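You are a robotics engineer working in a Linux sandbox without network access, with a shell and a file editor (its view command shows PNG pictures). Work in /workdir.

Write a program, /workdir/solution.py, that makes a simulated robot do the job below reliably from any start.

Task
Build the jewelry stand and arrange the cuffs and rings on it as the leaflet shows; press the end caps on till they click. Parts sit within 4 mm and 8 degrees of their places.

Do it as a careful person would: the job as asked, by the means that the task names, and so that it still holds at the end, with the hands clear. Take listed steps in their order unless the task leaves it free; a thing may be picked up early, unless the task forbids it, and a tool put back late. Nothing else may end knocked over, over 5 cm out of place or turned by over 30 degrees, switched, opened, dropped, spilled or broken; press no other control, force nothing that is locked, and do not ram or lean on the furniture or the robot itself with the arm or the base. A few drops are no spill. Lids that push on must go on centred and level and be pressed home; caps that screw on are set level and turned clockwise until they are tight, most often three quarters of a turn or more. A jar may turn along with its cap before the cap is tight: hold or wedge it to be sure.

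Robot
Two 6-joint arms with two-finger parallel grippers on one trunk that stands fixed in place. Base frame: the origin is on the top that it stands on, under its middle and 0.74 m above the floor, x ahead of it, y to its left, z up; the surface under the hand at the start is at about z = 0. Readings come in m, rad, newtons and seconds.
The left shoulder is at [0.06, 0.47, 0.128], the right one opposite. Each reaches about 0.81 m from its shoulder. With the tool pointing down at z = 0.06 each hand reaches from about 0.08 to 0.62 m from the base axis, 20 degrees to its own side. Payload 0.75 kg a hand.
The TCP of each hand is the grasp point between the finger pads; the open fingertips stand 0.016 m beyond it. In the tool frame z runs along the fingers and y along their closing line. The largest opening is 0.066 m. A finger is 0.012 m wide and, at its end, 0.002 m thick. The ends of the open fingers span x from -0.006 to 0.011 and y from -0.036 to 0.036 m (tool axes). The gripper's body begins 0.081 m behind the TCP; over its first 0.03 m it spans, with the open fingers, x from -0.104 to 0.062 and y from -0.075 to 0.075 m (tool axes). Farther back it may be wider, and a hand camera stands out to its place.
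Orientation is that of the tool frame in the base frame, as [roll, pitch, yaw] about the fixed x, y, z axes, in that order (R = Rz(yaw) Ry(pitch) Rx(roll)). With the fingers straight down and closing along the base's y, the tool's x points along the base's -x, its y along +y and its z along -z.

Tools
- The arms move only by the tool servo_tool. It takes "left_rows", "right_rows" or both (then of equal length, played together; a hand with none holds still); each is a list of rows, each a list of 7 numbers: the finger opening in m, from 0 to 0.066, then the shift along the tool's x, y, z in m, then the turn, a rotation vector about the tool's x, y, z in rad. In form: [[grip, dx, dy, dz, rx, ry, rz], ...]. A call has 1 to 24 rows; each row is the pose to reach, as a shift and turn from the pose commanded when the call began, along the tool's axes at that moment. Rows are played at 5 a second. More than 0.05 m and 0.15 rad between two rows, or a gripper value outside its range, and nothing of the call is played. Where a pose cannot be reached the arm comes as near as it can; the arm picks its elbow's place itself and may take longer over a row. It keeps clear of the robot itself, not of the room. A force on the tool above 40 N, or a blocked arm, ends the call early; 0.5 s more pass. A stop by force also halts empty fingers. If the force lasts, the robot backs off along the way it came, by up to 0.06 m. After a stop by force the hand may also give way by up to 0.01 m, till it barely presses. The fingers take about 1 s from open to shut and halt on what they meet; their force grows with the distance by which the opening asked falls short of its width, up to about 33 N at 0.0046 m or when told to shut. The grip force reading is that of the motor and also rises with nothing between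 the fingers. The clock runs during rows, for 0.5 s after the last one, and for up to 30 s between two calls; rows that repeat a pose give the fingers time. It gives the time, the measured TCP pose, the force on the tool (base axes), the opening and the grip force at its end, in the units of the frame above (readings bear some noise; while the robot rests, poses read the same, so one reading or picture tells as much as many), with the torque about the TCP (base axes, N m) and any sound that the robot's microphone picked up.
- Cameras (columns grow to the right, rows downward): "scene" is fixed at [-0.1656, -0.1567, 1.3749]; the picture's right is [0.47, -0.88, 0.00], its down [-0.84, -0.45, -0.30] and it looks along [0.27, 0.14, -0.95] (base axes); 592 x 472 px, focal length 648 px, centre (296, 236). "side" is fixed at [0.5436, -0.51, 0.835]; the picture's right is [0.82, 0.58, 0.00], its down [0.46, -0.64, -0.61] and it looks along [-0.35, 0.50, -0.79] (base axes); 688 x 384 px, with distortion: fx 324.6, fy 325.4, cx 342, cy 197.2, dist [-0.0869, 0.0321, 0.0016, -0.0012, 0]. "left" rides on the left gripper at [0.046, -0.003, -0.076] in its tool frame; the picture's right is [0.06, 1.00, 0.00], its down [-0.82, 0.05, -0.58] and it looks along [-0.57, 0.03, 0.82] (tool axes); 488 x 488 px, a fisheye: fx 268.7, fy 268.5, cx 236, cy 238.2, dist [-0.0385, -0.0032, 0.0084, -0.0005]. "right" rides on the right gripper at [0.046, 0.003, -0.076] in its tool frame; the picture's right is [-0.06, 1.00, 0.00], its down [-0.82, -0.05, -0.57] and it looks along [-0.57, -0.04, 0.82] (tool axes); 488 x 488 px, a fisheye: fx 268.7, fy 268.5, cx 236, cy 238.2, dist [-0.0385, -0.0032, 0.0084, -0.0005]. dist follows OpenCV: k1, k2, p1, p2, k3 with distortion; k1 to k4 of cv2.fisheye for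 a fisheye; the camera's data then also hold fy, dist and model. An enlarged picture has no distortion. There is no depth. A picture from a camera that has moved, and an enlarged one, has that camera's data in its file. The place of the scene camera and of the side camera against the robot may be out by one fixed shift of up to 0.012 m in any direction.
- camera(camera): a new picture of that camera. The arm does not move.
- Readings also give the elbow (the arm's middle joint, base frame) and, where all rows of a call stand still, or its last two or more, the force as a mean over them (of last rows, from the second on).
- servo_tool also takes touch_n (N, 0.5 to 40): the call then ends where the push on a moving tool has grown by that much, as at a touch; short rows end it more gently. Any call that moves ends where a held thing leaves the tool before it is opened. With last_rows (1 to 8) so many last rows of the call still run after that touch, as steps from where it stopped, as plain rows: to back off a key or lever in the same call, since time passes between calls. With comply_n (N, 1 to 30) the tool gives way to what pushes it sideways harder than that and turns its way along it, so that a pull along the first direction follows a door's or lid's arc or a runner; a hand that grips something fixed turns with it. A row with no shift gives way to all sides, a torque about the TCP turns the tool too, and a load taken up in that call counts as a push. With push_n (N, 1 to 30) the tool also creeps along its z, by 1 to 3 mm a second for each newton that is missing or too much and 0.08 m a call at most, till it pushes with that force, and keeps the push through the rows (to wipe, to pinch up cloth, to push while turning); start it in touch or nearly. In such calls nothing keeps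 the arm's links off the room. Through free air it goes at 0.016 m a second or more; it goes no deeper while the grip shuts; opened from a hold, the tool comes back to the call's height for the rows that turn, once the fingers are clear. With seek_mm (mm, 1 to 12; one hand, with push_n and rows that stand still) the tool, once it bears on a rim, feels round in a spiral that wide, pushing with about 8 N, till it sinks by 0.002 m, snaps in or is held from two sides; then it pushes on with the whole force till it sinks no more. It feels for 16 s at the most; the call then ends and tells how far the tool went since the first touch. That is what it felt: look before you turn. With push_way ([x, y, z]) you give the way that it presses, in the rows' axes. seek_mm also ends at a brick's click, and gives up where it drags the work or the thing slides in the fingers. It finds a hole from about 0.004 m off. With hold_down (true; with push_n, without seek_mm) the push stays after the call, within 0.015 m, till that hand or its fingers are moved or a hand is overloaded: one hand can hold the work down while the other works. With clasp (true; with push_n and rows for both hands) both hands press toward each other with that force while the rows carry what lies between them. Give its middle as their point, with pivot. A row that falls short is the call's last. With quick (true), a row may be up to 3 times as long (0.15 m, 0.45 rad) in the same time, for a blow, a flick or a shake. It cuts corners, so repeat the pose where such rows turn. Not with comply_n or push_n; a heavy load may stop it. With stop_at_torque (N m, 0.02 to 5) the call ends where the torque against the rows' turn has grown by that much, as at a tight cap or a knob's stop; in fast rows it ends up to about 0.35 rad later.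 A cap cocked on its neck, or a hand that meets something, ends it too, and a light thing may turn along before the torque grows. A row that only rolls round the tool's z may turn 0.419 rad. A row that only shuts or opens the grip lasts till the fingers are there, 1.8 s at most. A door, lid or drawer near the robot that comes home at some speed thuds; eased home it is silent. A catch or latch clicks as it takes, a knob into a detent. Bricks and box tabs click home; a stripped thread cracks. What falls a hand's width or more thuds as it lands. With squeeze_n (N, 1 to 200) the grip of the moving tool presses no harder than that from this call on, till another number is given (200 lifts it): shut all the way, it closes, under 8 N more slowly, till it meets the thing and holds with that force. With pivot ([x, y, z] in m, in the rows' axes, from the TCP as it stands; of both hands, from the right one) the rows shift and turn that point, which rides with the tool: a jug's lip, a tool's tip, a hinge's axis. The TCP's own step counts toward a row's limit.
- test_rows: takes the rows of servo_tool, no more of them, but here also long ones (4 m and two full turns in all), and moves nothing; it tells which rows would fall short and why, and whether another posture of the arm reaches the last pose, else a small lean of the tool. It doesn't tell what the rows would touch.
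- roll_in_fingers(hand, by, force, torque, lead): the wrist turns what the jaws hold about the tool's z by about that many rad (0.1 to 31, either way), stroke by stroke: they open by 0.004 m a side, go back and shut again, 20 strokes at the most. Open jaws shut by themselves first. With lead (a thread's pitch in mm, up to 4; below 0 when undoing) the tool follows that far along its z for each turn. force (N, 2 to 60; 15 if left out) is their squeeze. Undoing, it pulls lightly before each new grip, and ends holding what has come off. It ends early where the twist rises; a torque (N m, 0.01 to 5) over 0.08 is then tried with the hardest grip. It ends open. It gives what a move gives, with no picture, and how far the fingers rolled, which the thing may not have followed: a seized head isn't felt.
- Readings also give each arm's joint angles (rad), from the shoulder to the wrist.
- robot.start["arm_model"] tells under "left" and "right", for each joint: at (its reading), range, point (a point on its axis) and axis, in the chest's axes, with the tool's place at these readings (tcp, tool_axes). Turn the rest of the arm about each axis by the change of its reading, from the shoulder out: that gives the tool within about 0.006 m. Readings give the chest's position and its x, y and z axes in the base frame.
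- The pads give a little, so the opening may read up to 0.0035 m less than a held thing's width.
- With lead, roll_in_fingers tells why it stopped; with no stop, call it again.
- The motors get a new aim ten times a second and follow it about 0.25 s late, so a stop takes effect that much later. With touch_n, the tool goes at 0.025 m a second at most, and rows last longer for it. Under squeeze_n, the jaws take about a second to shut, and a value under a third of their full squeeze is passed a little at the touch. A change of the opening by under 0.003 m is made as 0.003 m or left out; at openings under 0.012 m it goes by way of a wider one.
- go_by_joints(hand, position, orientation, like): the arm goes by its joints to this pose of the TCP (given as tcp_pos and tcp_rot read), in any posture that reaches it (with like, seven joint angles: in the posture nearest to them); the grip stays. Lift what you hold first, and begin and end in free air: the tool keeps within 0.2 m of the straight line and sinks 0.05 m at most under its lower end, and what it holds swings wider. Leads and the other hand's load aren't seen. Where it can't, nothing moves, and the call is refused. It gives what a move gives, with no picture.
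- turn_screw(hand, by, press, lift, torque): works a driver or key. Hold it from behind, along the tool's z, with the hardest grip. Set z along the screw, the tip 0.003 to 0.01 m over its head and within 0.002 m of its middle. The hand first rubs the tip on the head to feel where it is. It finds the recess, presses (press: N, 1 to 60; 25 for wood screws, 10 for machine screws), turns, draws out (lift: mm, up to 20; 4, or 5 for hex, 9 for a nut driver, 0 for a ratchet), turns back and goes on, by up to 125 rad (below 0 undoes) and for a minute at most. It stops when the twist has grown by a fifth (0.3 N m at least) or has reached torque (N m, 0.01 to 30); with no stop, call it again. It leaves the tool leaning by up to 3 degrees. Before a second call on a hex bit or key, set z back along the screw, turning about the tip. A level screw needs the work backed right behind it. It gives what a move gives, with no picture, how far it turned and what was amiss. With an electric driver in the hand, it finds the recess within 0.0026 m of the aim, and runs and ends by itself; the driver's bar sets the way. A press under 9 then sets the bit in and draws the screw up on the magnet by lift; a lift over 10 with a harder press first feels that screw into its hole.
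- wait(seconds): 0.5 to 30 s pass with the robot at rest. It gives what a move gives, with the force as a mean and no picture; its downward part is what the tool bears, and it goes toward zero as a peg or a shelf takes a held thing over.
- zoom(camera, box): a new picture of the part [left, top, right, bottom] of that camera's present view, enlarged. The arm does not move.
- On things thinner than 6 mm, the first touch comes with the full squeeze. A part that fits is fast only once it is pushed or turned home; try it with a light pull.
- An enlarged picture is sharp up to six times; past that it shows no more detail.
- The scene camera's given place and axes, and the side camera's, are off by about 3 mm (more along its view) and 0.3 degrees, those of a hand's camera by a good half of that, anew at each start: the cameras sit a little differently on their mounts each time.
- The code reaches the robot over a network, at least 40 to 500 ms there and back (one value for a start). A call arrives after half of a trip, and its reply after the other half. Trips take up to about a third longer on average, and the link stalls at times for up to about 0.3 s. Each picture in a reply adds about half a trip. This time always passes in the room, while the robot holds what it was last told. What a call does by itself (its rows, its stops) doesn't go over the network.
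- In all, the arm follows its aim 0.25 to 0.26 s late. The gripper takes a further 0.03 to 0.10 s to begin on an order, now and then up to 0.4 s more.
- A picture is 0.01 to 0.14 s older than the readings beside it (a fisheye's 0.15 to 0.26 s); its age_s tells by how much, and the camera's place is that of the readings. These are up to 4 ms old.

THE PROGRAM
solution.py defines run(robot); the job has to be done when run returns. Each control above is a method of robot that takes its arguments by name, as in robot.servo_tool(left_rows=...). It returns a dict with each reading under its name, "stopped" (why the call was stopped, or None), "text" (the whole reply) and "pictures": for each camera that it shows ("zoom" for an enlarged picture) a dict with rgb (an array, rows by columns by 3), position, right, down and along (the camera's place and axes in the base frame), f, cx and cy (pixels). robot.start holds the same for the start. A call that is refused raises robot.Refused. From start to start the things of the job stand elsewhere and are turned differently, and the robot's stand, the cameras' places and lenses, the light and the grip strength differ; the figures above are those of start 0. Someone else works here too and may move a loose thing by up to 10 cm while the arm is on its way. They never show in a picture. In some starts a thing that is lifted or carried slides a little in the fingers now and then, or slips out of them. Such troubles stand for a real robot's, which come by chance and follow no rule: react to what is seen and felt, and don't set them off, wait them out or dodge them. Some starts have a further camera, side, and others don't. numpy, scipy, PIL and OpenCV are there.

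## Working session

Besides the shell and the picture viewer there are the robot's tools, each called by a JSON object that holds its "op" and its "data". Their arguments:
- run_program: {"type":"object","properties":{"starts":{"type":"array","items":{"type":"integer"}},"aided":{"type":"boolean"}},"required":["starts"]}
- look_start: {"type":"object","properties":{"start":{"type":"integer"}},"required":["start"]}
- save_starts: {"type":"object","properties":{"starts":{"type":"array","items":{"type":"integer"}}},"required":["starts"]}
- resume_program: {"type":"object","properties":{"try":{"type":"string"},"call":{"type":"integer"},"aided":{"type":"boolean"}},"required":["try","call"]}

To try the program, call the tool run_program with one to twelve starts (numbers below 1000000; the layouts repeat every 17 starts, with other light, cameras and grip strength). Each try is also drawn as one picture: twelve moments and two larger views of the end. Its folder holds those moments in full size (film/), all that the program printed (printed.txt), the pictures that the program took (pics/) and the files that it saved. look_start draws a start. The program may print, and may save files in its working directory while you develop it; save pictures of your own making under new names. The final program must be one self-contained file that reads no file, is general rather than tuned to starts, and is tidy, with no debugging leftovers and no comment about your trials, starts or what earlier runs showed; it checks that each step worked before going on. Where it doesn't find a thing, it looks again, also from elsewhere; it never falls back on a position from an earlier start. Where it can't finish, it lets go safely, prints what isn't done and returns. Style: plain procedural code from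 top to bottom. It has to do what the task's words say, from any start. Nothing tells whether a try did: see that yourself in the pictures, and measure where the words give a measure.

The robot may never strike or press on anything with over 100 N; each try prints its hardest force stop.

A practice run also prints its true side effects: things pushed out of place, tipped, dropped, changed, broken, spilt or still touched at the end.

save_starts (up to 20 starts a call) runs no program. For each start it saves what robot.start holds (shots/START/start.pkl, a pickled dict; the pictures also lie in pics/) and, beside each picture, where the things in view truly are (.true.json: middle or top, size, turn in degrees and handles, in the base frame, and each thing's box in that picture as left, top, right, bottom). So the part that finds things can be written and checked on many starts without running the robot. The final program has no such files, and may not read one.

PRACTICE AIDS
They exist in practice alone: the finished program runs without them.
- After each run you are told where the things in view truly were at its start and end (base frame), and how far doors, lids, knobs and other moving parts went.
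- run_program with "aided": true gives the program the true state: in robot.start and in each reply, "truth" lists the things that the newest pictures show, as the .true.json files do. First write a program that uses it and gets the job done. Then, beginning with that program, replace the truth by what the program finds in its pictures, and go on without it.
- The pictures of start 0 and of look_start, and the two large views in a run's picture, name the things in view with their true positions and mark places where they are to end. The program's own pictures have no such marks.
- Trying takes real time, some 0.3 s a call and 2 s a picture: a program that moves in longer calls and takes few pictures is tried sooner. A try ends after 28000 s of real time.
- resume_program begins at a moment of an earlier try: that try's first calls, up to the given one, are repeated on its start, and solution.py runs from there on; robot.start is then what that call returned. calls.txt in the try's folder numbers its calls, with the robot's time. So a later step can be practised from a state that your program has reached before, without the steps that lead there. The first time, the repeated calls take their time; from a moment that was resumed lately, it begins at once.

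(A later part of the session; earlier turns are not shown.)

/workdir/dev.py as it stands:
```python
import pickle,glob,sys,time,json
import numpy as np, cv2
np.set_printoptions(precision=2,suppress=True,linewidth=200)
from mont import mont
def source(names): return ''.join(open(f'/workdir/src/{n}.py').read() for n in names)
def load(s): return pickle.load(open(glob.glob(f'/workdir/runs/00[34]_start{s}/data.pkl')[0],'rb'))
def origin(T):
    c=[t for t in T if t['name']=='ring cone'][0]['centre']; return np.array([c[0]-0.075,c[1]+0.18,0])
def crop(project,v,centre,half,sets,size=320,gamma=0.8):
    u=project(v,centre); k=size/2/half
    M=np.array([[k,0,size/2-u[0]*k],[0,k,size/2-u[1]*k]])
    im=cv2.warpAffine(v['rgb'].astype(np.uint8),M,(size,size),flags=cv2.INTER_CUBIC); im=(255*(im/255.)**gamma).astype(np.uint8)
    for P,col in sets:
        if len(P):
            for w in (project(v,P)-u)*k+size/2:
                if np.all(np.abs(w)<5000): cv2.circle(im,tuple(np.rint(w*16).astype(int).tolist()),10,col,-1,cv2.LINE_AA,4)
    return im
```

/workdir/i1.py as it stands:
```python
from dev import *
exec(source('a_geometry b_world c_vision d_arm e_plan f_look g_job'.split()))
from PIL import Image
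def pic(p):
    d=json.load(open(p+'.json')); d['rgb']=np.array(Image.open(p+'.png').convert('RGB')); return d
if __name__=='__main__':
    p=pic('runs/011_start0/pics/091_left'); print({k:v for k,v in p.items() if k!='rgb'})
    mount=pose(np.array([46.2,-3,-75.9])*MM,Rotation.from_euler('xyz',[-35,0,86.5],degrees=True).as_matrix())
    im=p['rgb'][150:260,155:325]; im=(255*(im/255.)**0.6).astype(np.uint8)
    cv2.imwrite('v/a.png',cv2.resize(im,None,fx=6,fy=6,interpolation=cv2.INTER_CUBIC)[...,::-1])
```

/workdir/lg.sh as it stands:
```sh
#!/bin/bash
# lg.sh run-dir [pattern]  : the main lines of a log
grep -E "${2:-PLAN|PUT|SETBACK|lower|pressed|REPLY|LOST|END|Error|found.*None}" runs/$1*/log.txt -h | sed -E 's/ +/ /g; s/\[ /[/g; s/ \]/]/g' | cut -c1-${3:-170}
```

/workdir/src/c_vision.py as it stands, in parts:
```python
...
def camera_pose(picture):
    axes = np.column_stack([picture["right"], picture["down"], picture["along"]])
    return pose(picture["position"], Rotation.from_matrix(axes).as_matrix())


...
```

```bash
cd /workdir; ./lg.sh 014_start0 "PLAN|PUT|SETBACK|lower|press|REPLY|LOST|aim|sight|grip .* ->" 200 | tail -n +7 | head -70
```

```text
155 PLAN 70 walnut upright left cost 2.1 direct w36 tilts 30 30 0.5s
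162 sight walnut upright 0.64/0.54 0.72/0.67 moved [0. 0.4 -0.4 -0.2 0. 0.3] [-75.8 308.8 63.5][-0. -0. 59.] err[0.2 0.8 -0.5] tilt 0/0
166 sight walnut upright 0.59/0.50 0.68/0.63 moved [0.2 -0.5 -3.6 -0.4 -0.3 -0.1] [-75.6 308.3 59.9][-0. 0. 59.] err[0.4 0.3 -4.1] tilt 0/0
183 grip 0.0 -> 35.3 32.9
194 aim sup 0.56 0.56 0.64 slid [1.8 -0.1 -3.2 -0.1 -0. -0.1] goal [0. 0. 0.] err[0.6 -0.5 -0.8] tilt 0/1
203 aim sup 0.58 0.58 0.65 slid [0.2 -0. -0.4 -0. 0. -0.] goal [0. 0. 0.] err[0.4 -0. -0.6] tilt 0/0
212 lower 104 14.0 of 15 [35.6 -86.8 83.][-0. 0. 90.] err[0.6 0.2 0.] tilt 0/0
215 aim sup 0.59 0.59 0.65 slid [-0.1 0. -0. -0. -0.2 -0.] goal [0. 0. 0.] err[1. 0.4 -0.1] tilt 0/1
224 lower 113 2.3 of 15 [35. -86. 71.4][-0. 0. 90.] err[1. 0. -0.6] tilt 1/0
226 grip 45.3 -> 45.0 0.0
230 sight walnut upright 0.71/0.64 0.73/0.68 moved [0.1 0.4 -0.1 0.1 -0. -0.1] [35.1 -85.6 71.3][-0. 0. 90.] err[1.1 -0.6 0.3] tilt 1/0
230 PUT walnut upright seated [35.1 -85.6 71.3][-0. 0. 90.]
230 PLAN 117 walnut upright left cost 0.7 direct w36 tilts 0 0 0.3s
239 sight walnut upright 0.61/0.58 0.61/0.58 moved [0.1 -0.5 -0.1 -0.2 -0. -0.4] [58.3 312.9 63.8][0. -0. 38.] err[0.3 -0.1 -0.2] tilt 0/0
244 sight walnut upright 0.60/0.58 0.60/0.58 moved [-0.1 -0.2 -0. -0.2 -0. -0.2] [58.2 312.8 63.7][-0. -0. 38.] err[0.2 -0.2 -0.3] tilt 0/0
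252 grip 0.0 -> 34.9 32.4
265 aim sup 0.56 0.56 0.57 slid [-0.9 0. 0.5 -0.1 0.7 -0.] goal [0. 0. 0.] err[0.5 -1.5 -1.4] tilt 1/0
269 aim sup 0.54 0.53 0.54 slid [0.3 0. 0.2 -0. 0.7 0.] goal [0. 0. 0.] err[-0.4 -1. -1.8] tilt 1/1
277 lower 142 13.0 of 15 [35.8 85.7 82.][0. -0. -90.] err[-0.2 -0.3 -1.] tilt 0/2
280 aim sup 0.53 0.53 0.53 slid [0. 0. 0.6 0. 1.4 0.] goal [0. 0. 0.] err[0.4 -0.4 -2.7] tilt 2/1
289 lower 151 12.4 of 15 [34.9 85.3 81.4][0. -0. -90.] err[-0.1 -0.7 -2.6] tilt 0/3
292 aim sup 0.51 0.51 0.52 slid [0.6 0.1 0.1 0.1 1.2 0.] goal [0. 0. 0.] err[0.7 0.2 -2.7] tilt 1/3
306 lower 163 12.6 of 15 [36.1 85.6 81.6][0. -0. -90.] err[0.1 -0.4 -2.4] tilt 0/4
308 aim sup 0.47 0.55 0.48 slid [-0.8 -0. -0.9 -0. -3.1 -0.] goal [0. 0. 0.] err[-0.1 -1.4 -1.1] tilt 3/4
321 lower 174 0.9 of 15 [34.7 86.1 69.9][0. -0. -90.] err[0.7 -0.9 -1.1] tilt 0/1
322 grip 44.9 -> 44.6 0.0
327 sight walnut upright 0.72/0.70 0.74/0.71 moved [0.4 -0.7 -0.2 0.2 0.2 0.2] [35.1 85.4 69.7][0. -0. -90.] err[0.1 -0.6 -1.3] tilt 0/0
327 PUT walnut upright seated [35.1 85.4 69.7][0. -0. -90.]
327 PLAN 178 velvet bar left cost 1.3 direct w32 tilts 10 10 1.0s
339 sight velvet bar 0.70/0.60 0.71/0.67 0.71/0.68 0.72/0.70 moved [0.1 0.4 -0.3 -0.1 0. -0.2] [-14.8 245.2 24.9][-14. -0. 90.] err[0.2 0.2 -0.1] tilt 14/0
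343 sight velvet bar 0.69/0.62 0.69/0.66 0.69/0.66 0.70/0.68 moved [0. 0.1 -0.2 -0.2 0. -0.] [-14.8 245.3 24.8][-14. 0. 90.] err[0.2 0.3 -0.2] tilt 14/0
351 grip 0.0 -> 30.2 32.5
360 aim sup 0.75 0.74 0.74 0.00 0.00 slid [-0.4 0. 0.6 0. 0.1 -0.1] goal [-0.1 0. 0.] err[-0.2 -0.7 -0.9] tilt 15/1
366 aim sup 0.77 0.77 0.78 0.00 0.00 slid [-0. 0. 0. 0. -0. -0.] goal [-0.1 0. 0.] err[0.4 -0.5 -0.4] tilt 15/1
389 lower 213 1.1 of 44 [35.5 -1.3 97.2][-15. 1. 90.] err[-0.5 0.7 -0.8] tilt 15/1
391 grip 40.2 -> 40.3 0.1
395 sight velvet bar 0.78/0.77 0.80/0.79 moved [-0.8 1.2 -0.4 0.2 0. -0.] [34.6 -0.1 96.7][-15. 0. 90.] err[-0.4 0.9 -1.3] tilt 15/15
395 PUT velvet bar seated [34.6 -0.1 96.7][-15. 0. 90.]
395 PLAN 217 gold cap left cost 4.1 direct w42 tilts 30 30 0.4s
405 sight gold cap 0.93/0.93 0.97/0.96 moved [-0.4 0.3 -0.3 -0.1 0.1 0.] [-159.4 287.5 15.7][-1. 0. 165.] err[-0.4 0.5 -0.3] tilt 1/0
409 sight gold cap 0.89/0.88 0.96/0.96 moved [-0.1 0.3 -0.5 -0.1 0.2 -0.1] [-159.5 287.7 15.1][-0. -0. 165.] err[-0.5 0.7 -0.9] tilt 0/0
416 grip 0.0 -> 41.0 32.8
427 aim sup 0.93 0.93 0.95 0.00 slid [0.1 0. 1. 0. -0.4 -0.] goal [-0.3 0.7 0.] err[0.2 -0.4 -0.2] tilt 0/0
434 aim sup 0.93 0.92 0.94 0.00 slid [0. -0. -0. 0. 0. -0.] goal [-0.3 0.7 0.] err[0.2 0.2 0.2] tilt 0/1
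448 lower 247 3.3 of 10 [34.8 -86.8 124.4][0. -1. -90.] err[-0.2 0.2 0.4] tilt 1/2
450 press [0.9 1.5 0.2 5.6 -8.7 -3.8] [0.5 -2.9 8.8]
451 press [1. 2.8 -0. 15.7 -21.9 -5.5] [1.5 -3.2 10.4]
452 press [0.8 3.8 0.4 24.9 -31.8 -11.3] [0.8 -3.1 13.7]
454 press [0.3 3.9 0.6 33.2 -38.7 -14.6] [1.2 -3.5 16.7]
455 press [0.5 5.4 0.5 41.9 -41.2 -16.2] [-2.1 -1.2 18.4]
456 REPLY 253 None ['heard: snap']
456 press [-0.5 5.7 -1.2 54.8 -51.4 -20.3] [0.2 -1.7 22.4]
457 press [0.1 7.7 -1.6 68.2 -56.1 -21.4] [-3.9 0.8 23.9]
458 press [0.8 8.6 -2.3 77.3 -64.4 -23.4] [-4.4 0. 28.]
460 press [0.8 11. -3.8 98.7 -78.6 -28.] [-4.3 -1. 29.6]
461 press [1.1 12.8 -5.9 115.1 -83. -30.8] [-4.1 -2.2 29.2]
462 REPLY 258 stopped in row 1 (left hand): the held thing left the tool; the commanded pose is now the measured one ['stopped in row 1 (left hand): the held thing left the tool; the commanded pose is
462 SETBACK 258 the left arm was stopped: stopped in row 1 (left hand): the held thing left the tool; the commanded pose is now the measured one
477 SETBACK 265 the gold cap isn't seen in the hand
 f(m); _L('PUT',m['part']['name'],'seated' if m['part']['seat'] else 'loose',_p(m['part']['pose']))
 clicked = part["kind"] != "cap" or not target["seat"] or press_home(arm)
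 File "solution.py", line 1341, in press_home
 r=g(arm,c); _L(' press',step_to(T,true_tool(arm))*1e3,np.array(_S['r'][arm['hand']+'_contact_force'])); return r
 f(m); _L('PUT',m['part']['name'],'seated' if m['part']['seat'] else 'loose',_p(m['part']['pose']))
 T = aim(arm, target, T)
 File "solution.py", line 1306, in aim
 sight_in_hand(arm, view)
 File "solution.py", line 1299, in sight_in_hand
```

```bash
cd /workdir; ./lg.sh 014_start4 "PLAN|PUT|SETBACK|lower|press|REPLY|LOST|aim|sight|found.*None|found wal|search" 200 | head -40; ./lg.sh 014_start6 "plate|REPLY|travel|SETB|None"; tail -3 runs/014_start6/calls.txt
```

```text
4 search 13 26s
4 found walnut upright [27.3 304.2 63.8][-0. 0. 179.] m0.55 err[0.3 0.2 -0.2] tilt 0/0
4 found walnut upright None m0.00 
4 found walnut cone [75. -235. 47.][-0. 0. 0.] m0.39 err[-0. -0. -0.] tilt 0/0
4 found walnut cone [74.9 -179.9 47.][-0. 0. -0.] m0.38 err[-0.1 0.1 -0.] tilt 0/0
140 search 66 9s
140 found walnut upright None m0.00 
155 search 69 7s
155 found walnut upright None m0.00 
167 search 72 8s
167 found walnut upright [-241.3 276.2 17.9][90. 0. -63.] m0.41 err[-55.3 -26.8 -46.1] tilt 90/0
183 PLAN 74 walnut upright left cost 2.2 direct w36 tilts 30 30 0.4s
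189 sight walnut upright 0.68/0.61 0.80/0.76 moved [-0.5 -0.3 -4.3 -0.5 0.3 0.6] [26.8 303.9 59.5][0. -0. 180.] err[-0.2 -0.1 -4.5] tilt 0/0
192 sight walnut upright 0.72/0.68 0.72/0.68 moved [0.2 -0. -0. -0. -0. -0.1] [27. 303.9 59.5][0. -0. 180.] err[-0. -0.1 -4.5] tilt 0/0
209 aim sup 0.47 0.54 0.59 slid [2.4 -0.1 -3.8 -0.1 -0. -0.] goal [0. 0. 0.] err[-0.4 -0.4 -0.4] tilt 1/1
217 aim sup 0.56 0.55 0.61 slid [0. -0. 0. -0. 0. -0.] goal [0. 0. 0.] err[0.1 -0.1 -0.1] tilt 0/0
235 lower 109 1.6 of 15 [36.1 -86.8 70.7][0. -0. -90.] err[0.1 -0.8 -0.3] tilt 0/0
240 sight walnut upright 0.77/0.74 0.78/0.74 moved [-0.7 -0.1 0.1 -0.1 0. 0.1] [35.4 -87. 70.8][-0. -0. -90.] err[-0.6 -1. -0.2] tilt 0/0
240 PUT walnut upright seated [35.4 -87. 70.8][-0. -0. -90.]
240 PLAN 113 walnut upright left cost 3.4 direct w16 tilts 40 50 0.1s
254 SETBACK 118 the walnut upright isn't where it was
254 sight walnut upright 0.08/0.07 0.08/0.07 0.08/0.07 0.07/0.05 0.07/0.05 0.06/0.05 0.06/0.04 0.09/0.08 moved [0. 0. 0. 0. 0. 0.] None 
272 search 135 5s
272 found walnut upright None m0.41 
286 search 138 8s
286 found walnut upright None m0.41 
300 search 141 8s
300 found walnut upright None m0.41 
315 search 144 9s
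315 found walnut upright None m0.41 
330 search 147 9s
330 found walnut upright None m0.41 
348 search 151 7s
348 found walnut upright None m0.41 
369 search 156 8s
369 found walnut upright None m0.41 
389 search 160 7s
389 found walnut upright None m0.41 
401 search 163 6s
401 found walnut upright None m0.41 
4 plate [381.8 -35.6 0.][0. 0. 0.] [0.4 -0. 0.]
38 REPLY 23 stopped in row 10 (left hand): the arm was blocked (upper arm on something outside); the commanded pose is now the measured one ['the left upper arm leant on 
38 SETBACK 23 the left arm was stopped: stopped in row 10 (left hand): the arm was blocked (upper arm on something outside); the commanded pose is now the measured one
 travel(arm, postures[int(share * len(postures))])
 t=_S['clock']; a=arm['adrift']; f(arm,q); _L(' travel',_S['n'],arm['hand'][0],'%.0fs'%(_S['clock']-t),'q',(q*57.3).round(),'miss',(arm['q']-q)*1e3,'resync' if a else '')
 File "solution.py", line 944, in travel
21 35.3 s wait
22 35.6 s camera
23 38.4 s servo_tool
```

View /workdir/runs/014_start6/film.png

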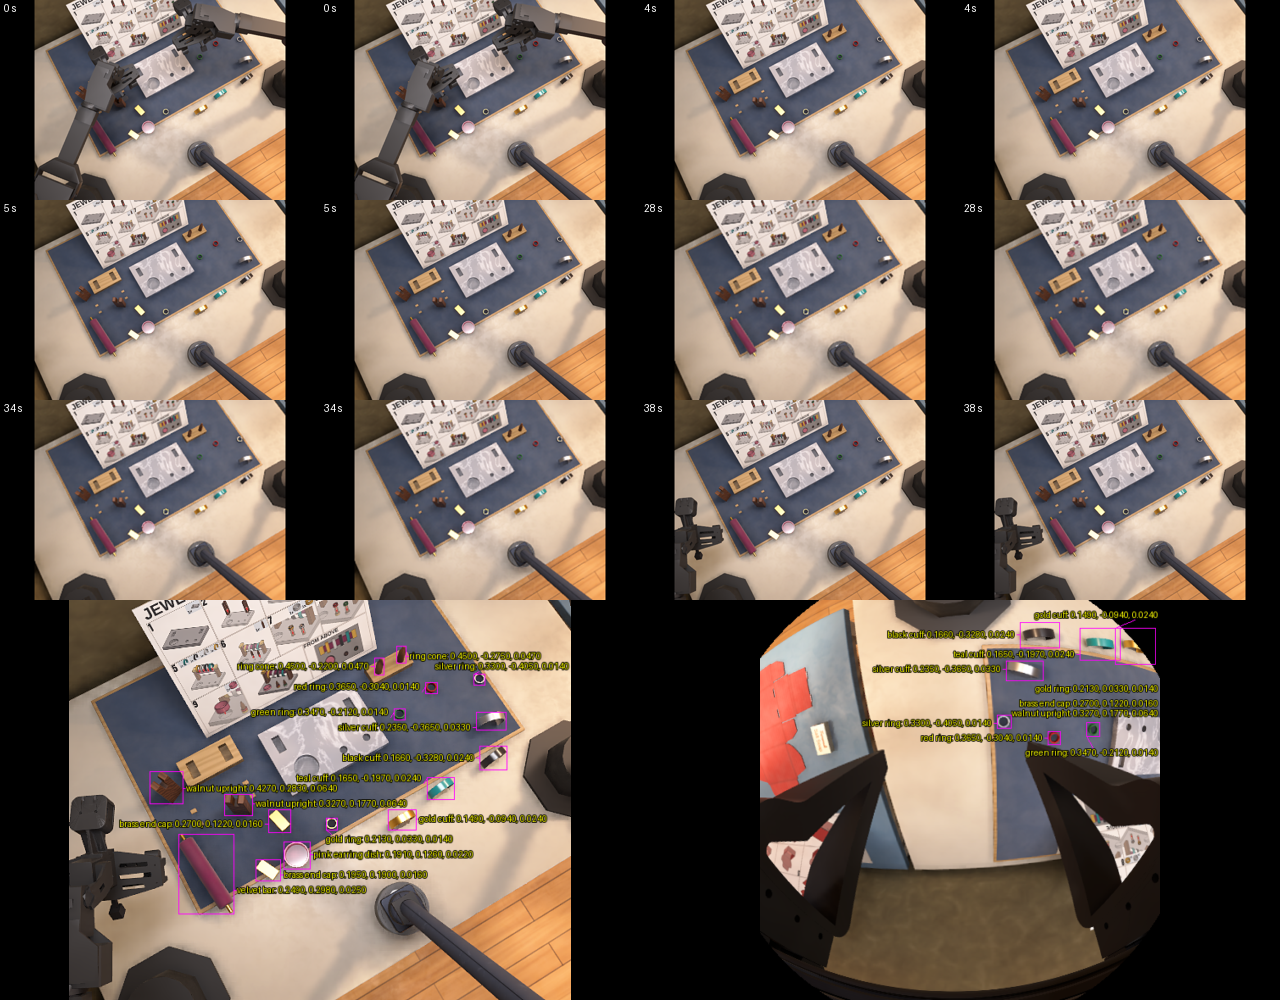

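```bash
cd /workdir; grep REPLY runs/014_start6/log.txt | cut -c150-600; ls runs/014_start6/film runs/014_start6/pics | tr '\n' ' '; python3 - <<'E'
import json
for f in ['000_scene']:
    print(json.load(open('/workdir/runs/014_start6/pics/%s.json'%f)))
E
```

```text
left upper arm leant on something, up to 37 N', 'hardest press of base, trunk or arm so far: 36 N', 'stops so far: 1', 'stopped in row 10 (left hand): the arm was blocked (upper arm on something outside); the commanded pose is now the measured one']
runs/014_start6/film: 00_0s.png 01_0s.png 02_4s.png 03_4s.png 04_5s.png 05_5s.png 06_28s.png 07_28s.png 08_34s.png 09_34s.png 10_38s.png 11_38s.png  runs/014_start6/pics: 000_left.json 000_left.png 000_right.json 000_right.png 000_scene.json 000_scene.png 000_side.json 000_side.png 003_scene.json 003_scene.png 004_scene.json 004_scene.png 005_zoom.json 005_zoom.png 006_zoom.json 006_zoom.png 007_zoom.json 007_zoom.png 008_zoom.json 008_zoom.png 009_zoom.json 009_zoom.png 010_zoom.json 010_zoom.png 011_zoom.json 011_zoom.png 012_zoom.json 012_zoom.png 013_zoom.json 013_zoom.png 017_left.json 017_left.png 020_left.json 020_left.png 024_left.json 024_left.png {'position': [0.0749, 0.1476, 1.0354], 'right': [-0.4965, -0.868, 0.0], 'down': [-0.8463, 0.4841, -0.2221], 'along': [0.1928, -0.1103, -0.975], 'f': 594.1, 'cx': 296.0, 'cy': 236.0, 'age_s': 0.074}
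```

```bash
cd /workdir; python3 - <<'E'
import cv2,numpy as np
a=cv2.imread('runs/014_start6/pics/000_side.png'); b=cv2.imread('runs/014_start6/film/11_38s.png'); c=cv2.imread('runs/014_start6/pics/024_left.png')
print(a.shape,b.shape)
h=480
ims=[cv2.resize(x,(int(x.shape[1]*h/x.shape[0]),h)) for x in (a,b)]
cv2.imwrite('v/a.png',np.hstack(ims))
E
cat runs/014_start6/pics/000_side.json; grep -h '"position"' runs/00[34]_start*/pics/000_scene.json | cut -c1-50;  python3 - <<'E'
import json,glob
for s in range(17):
    d=glob.glob('/workdir/runs/00[34]_start%d/pics/'%s)[0]
    print(s,[json.load(open(f))['position'] for f in sorted(glob.glob(d+'000_s*.json'))])
E
```

```text
(384, 688, 3) (400, 640, 3)
{"position": [0.4971, -1.0125, 0.8848], "right": [0.9584, 0.2855, 0.0], "down": [0.1792, -0.6014, -0.7786], "along": [-0.2223, 0.7462, -0.6275], "f": 487.4, "cx": 342.0, "cy": 197.2, "fy": 488.5, "dist": [-0.0869, 0.0321, 0.0016, -0.0012, 0], "model": "radial", "age_s": 0.079}{"position": [-0.1656, -0.1567, 1.3749], "right": 
{"position": [-0.1798, -0.088, 1.4052], "right": [
{"position": [0.0464, 0.0601, 1.1074], "right": [-
{"position": [-0.0646, 0.1469, 1.0177], "right": [
{"position": [-0.0776, 0.0722, 1.0896], "right": [
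{"position": [-0.1092, 0.0154, 0.9767], "right": [
{"position": [0.0749, 0.1476, 1.0354], "right": [-
{"position": [0.4223, -0.1317, 1.0355], "right": [
{"position": [-0.0996, -0.187, 1.0223], "right": [
{"position": [0.4237, -0.1535, 1.071], "right": [0
{"position": [0.0637, 0.0658, 1.4856], "right": [-
{"position": [-0.1304, -0.0947, 1.408], "right": [
{"position": [-0.2268, -0.1134, 1.3634], "right": 
{"position": [-0.0717, -0.0654, 1.0471], "right": 
{"position": [0.5075, -0.1308, 1.0266], "right": [
{"position": [-0.0764, 0.0042, 1.0652], "right": [
{"position": [0.4133, -0.2447, 1.0183], "right": [
0 [[-0.1656, -0.1567, 1.3749], [0.5436, -0.51, 0.835]]
1 [[-0.1798, -0.088, 1.4052], [-0.3338, -0.6403, 0.6317]]
2 [[0.0464, 0.0601, 1.1074], [0.576, -0.4419, 0.924]]
3 [[-0.0646, 0.1469, 1.0177], [0.5061, -0.7302, 1.1286]]
4 [[-0.0776, 0.0722, 1.0896], [0.4974, -0.9406, 0.9733]]
5 [[-0.1092, 0.0154, 0.9767], [-0.2504, 0.5447, 0.6629]]
6 [[0.0749, 0.1476, 1.0354], [0.4971, -1.0125, 0.8848]]
7 [[0.4223, -0.1317, 1.0355], [-1.0017, -1.5416, 0.9421]]
8 [[-0.0996, -0.187, 1.0223], [-0.4585, -0.8949, 0.8475]]
9 [[0.4133, -0.2447, 1.0183], [-0.3276, 0.5621, 0.6415]]
10 [[0.4237, -0.1535, 1.071], [-0.2056, -0.8612, 1.0283]]
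11 [[0.0637, 0.0658, 1.4856], [-0.1401, -0.5728, 1.2558]]
12 [[-0.1304, -0.0947, 1.408], [-0.1056, -0.4972, 0.9007]]
13 [[-0.2268, -0.1134, 1.3634], [0.2306, -0.8017, 1.1287]]
14 [[-0.0717, -0.0654, 1.0471], [-0.1548, -0.9248, 0.9667]]
15 [[0.5075, -0.1308, 1.0266], [-0.0119, -0.8091, 0.4272]]
16 [[-0.0764, 0.0042, 1.0652], [0.4961, -0.7766, 0.6378]]
```

View /workdir/v/a.png

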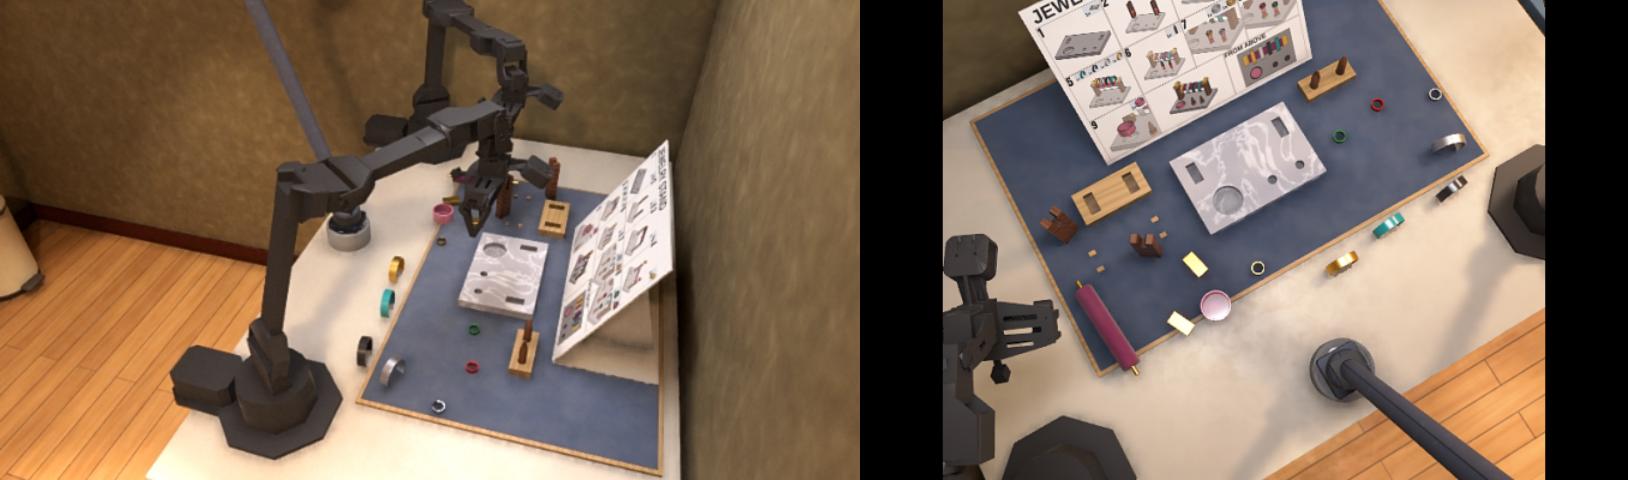

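```bash
cd /workdir; cat > i5.py <<'E'
from i1 import *
d=json.load(open('runs/014_start6/pics/000_side.json'))
K=np.array([[d['f'],0,d['cx']],[0,d['fy'],d['cy']],[0,0,1]]); T=camera_pose(d)
for u in [(620,150),(560,143),(500,137),(679,300),(682,450),(150,475),(300,262)]:
    n=cv2.undistortPoints(np.array([[u]],float)*0.8,K,np.array(d['dist']))[0,0]; r=T[:3,:3]@[*n,1]; print(u,T[:3,3]-r*T[2,3]/r[2])
E
python3 i5.py; grep -E "left_(elbow|joint|tcp)" runs/014_start6/printed.txt | head; python3 - <<'E'
import cv2,numpy as np,glob
ims=[]
for s in range(17):
    f=glob.glob('/workdir/runs/00[34]_start%d/pics/000_side.png'%s)
    im=cv2.resize(cv2.imread(f[0]),(344,192),interpolation=cv2.INTER_AREA); cv2.putText(im,str(s),(3,15),0,.6,(0,255,0),2); ims.append(im)
ims+= [ims[0]*0]*3
cv2.imwrite('/workdir/v/a.png',np.vstack([np.hstack(ims[i:i+4]) for i in range(0,20,4)]))
E
```

```text
(620, 150) [0.59 0.63 0.  ]
(560, 143) [0.42 0.62 0.  ]
(500, 137) [ 0.24  0.6  -0.  ]
(679, 300) [ 0.75  0.02 -0.  ]
(682, 450) [ 0.74 -0.35  0.  ]
(150, 475) [-0.08 -0.65  0.  ]
(300, 262) [-0.08 -0.1   0.  ]
```

View /workdir/v/a.png

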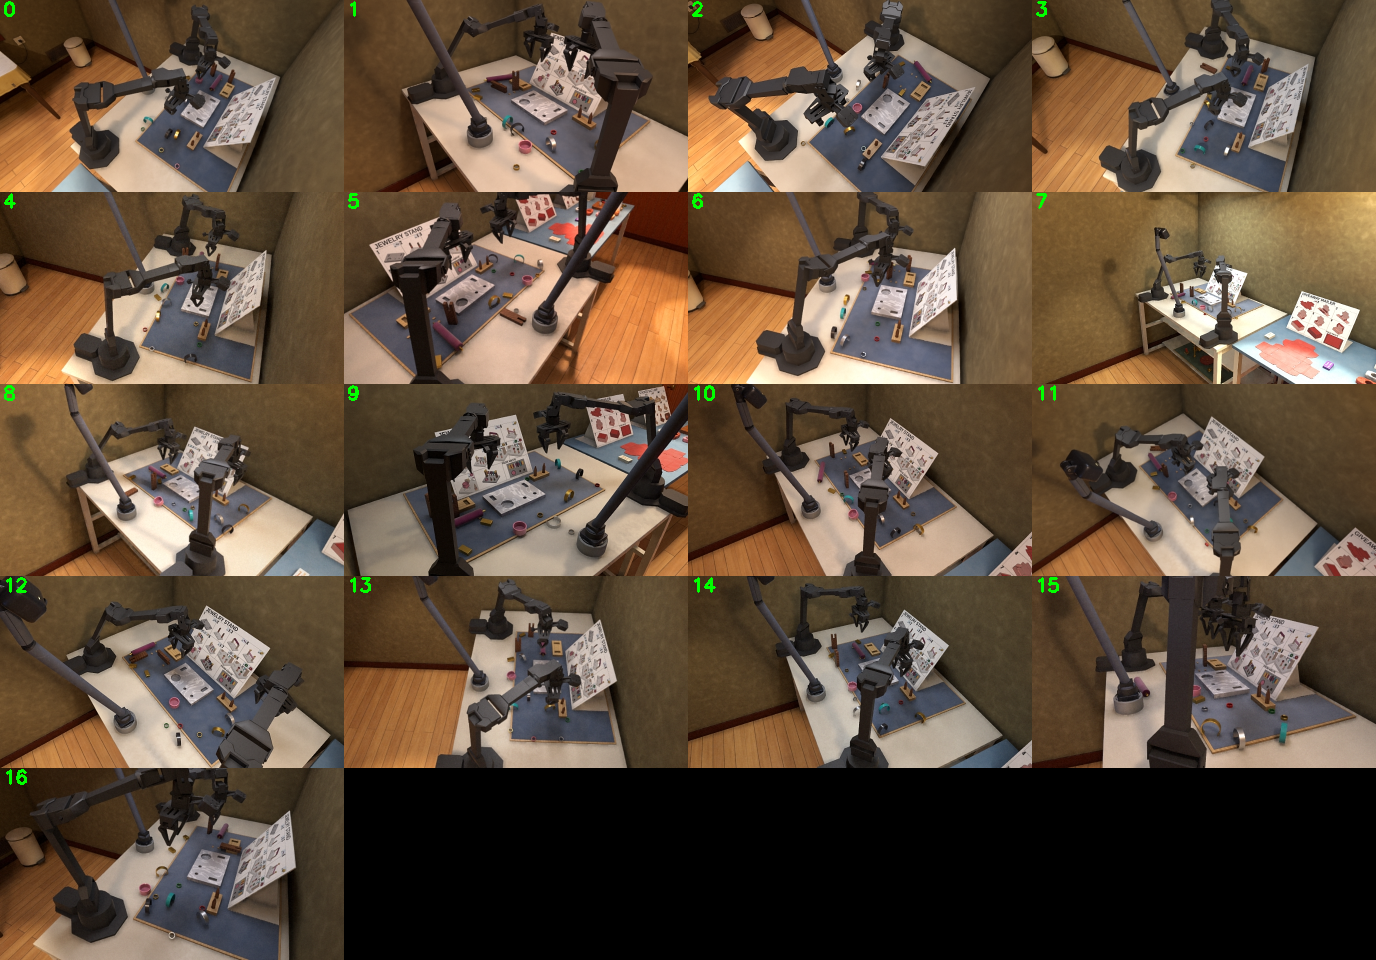

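```bash
cd /workdir; cat > i5.py <<'E'
from i1 import *
d=json.load(open('runs/014_start6/pics/000_side.json'))
K=np.array([[d['f'],0,d['cx']],[0,d['fy'],d['cy']],[0,0,1]]); T=camera_pose(d)
for u in [(100,237),(200,254),(40,225)]:
    n=cv2.undistortPoints(np.array([[u]],float)*0.8,K,np.array(d['dist']))[0,0]; r=T[:3,:3]@[*n,1]; print(u,T[:3,3]-r*(T[2,3]+.74)/r[2])
a=cv2.imread('runs/014_start4/ov/013.jpg'); b=cv2.imread('runs/014_start4/ov/072.jpg'); print(a.shape)
cv2.imwrite('v/a.png',np.hstack([cv2.resize(a,(int(a.shape[1]*640/a.shape[0]),640),interpolation=cv2.INTER_AREA),cv2.resize(b,(640,640),interpolation=cv2.INTER_AREA)]))
E
python3 i5.py; ls runs/014_start0/ov/1[3-5]*.jpg
```

```text
(100, 237) [-1.49  0.57 -0.74]
(200, 254) [-0.99  0.6  -0.74]
(40, 225) [-1.83  0.57 -0.74]
(1006, 1401, 3)
runs/014_start0/ov/134.jpg
runs/014_start0/ov/137.jpg
runs/014_start0/ov/145.jpg
runs/014_start0/ov/154.jpg
```

View /workdir/v/a.png

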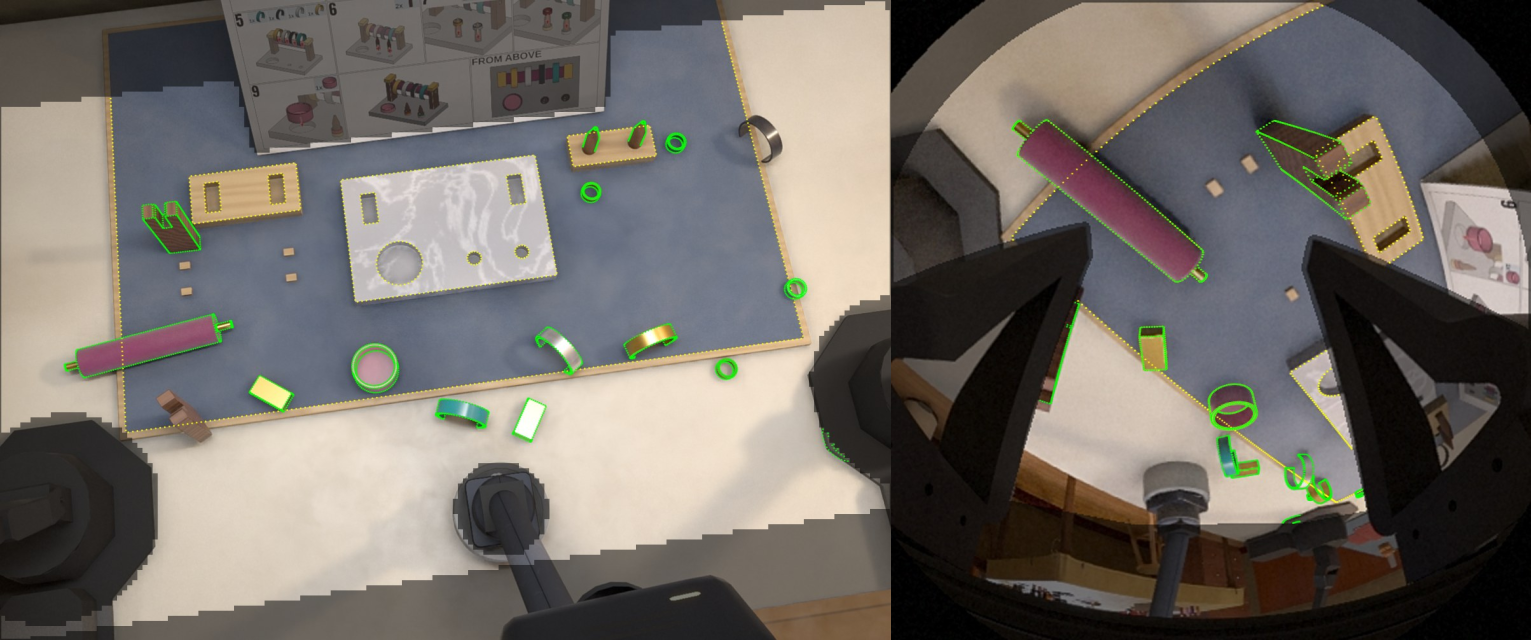

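```bash
cd /workdir; cat tp.py; python3 - <<'E'
import cv2,numpy as np
ims=[cv2.imread('/workdir/runs/014_start0/ov/%s.jpg'%n)[100:700,180:780] for n in ('134','154')]
cv2.imwrite('/workdir/v/a.png',np.hstack(ims))
E
```

```text
from dev import *
exec(source(['a_geometry','b_world','c_vision','d_arm','e_plan','f_look','g_job']))
def fake(O):
    global go_by_joints
    go_by_joints=lambda arm,q:arm.update(q=q,command=q,adrift=False,opening=0.066)
    cell=set_up(None); cell['base']=pose(-O)
    for arm in cell['arms']: arm['shoulder']=cell['base']@SHOULDERS[arm['hand']]
    fixed = [solid(0, 0, 15, (50, 15)), solid(-40, 0, 300, (28, 300), rot(1, -8 * DEG)),
             solid(60, 470, 60, (105, 60)), solid(60, -470, 60, (105, 60)),
             solid(830, 0, 300, (100, 900, 600)), solid(300, 750, 300, (900, 100, 600))]
    cell["fixed"] = [solid(0, 0, -100, (900, 900, 100)), *GROUND, (LEAFLET, np.array([12, 215, 175]) * MM)]
    cell["fixed"] += [(cell["base"] @ T, size) for T, size in fixed]
    return cell
def err(p,truth,O):
    T=p['pose']; c=apply(T,np.array([0,0,0.004*(p['kind']=='cuff')]))
    cand=[t for t in truth if p['kind'] in t['name'].replace('earring','').replace('ring cone','cone') and (p['kind'] not in('cuff','ring') or p['colour'] in t['name'])]
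    t=min(cand,key=lambda t:norm(np.array(t['centre'])-O-c)); return (c-np.array(t['centre'])+O)*1e3,t
if __name__=='__main__':
  cams=pickle.load(open('ba.pkl','rb'))[1]; ims=[]
  for s in map(int,sys.argv[1:]):
    d=load(s); O=origin(d['truth']); t0=time.time(); cell=fake(O); parts=cell['parts']
    v=stitch(d['scene'],[t for t in d['tiles'] if t],cams[s]); keep_to_work_area(cell,v)
    search(v,parts,0.22); line=[]
    for p in parts:
        if p['pose'] is None: line.append(p['name']+' NONE'); continue
        T=p['pose']; e,t=err(p,d['truth'],O); tilt=np.degrees(np.arccos(np.clip(T[2,2],-1,1)))
        if norm(e)>2.5 or (p['kind']!='bar' and min(abs(tilt-t['tilt']),abs(180-tilt-t['tilt'])+99*(p['kind']!='ring'))>5) or p['merit']<0.3:
            line.append('\n    %s m%.2f e%s tilt %.0f/%d'%(p['name'],p['merit'],e.round(1),tilt,t['tilt']))
            ims.append(crop(project,v,T[:3,3],max(30,p['shape']['radius']*1.3/pixel_size(v,T[:3,3])),[(outline(p['shape'],T,v['T'][:3,3])[0],(0,255,0))],240))
    print(s,'%.0fs'%(time.time()-t0),' '.join('%.2f'%p['merit'] for p in parts if 'merit' in p),*line,flush=True)
    pickle.dump((O,[p['pose'] for p in parts]),open(f'v/found{s}.pkl','wb'))
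  if ims: mont(ims[:24],'v/m%s.png'%sys.argv[1],6)
```

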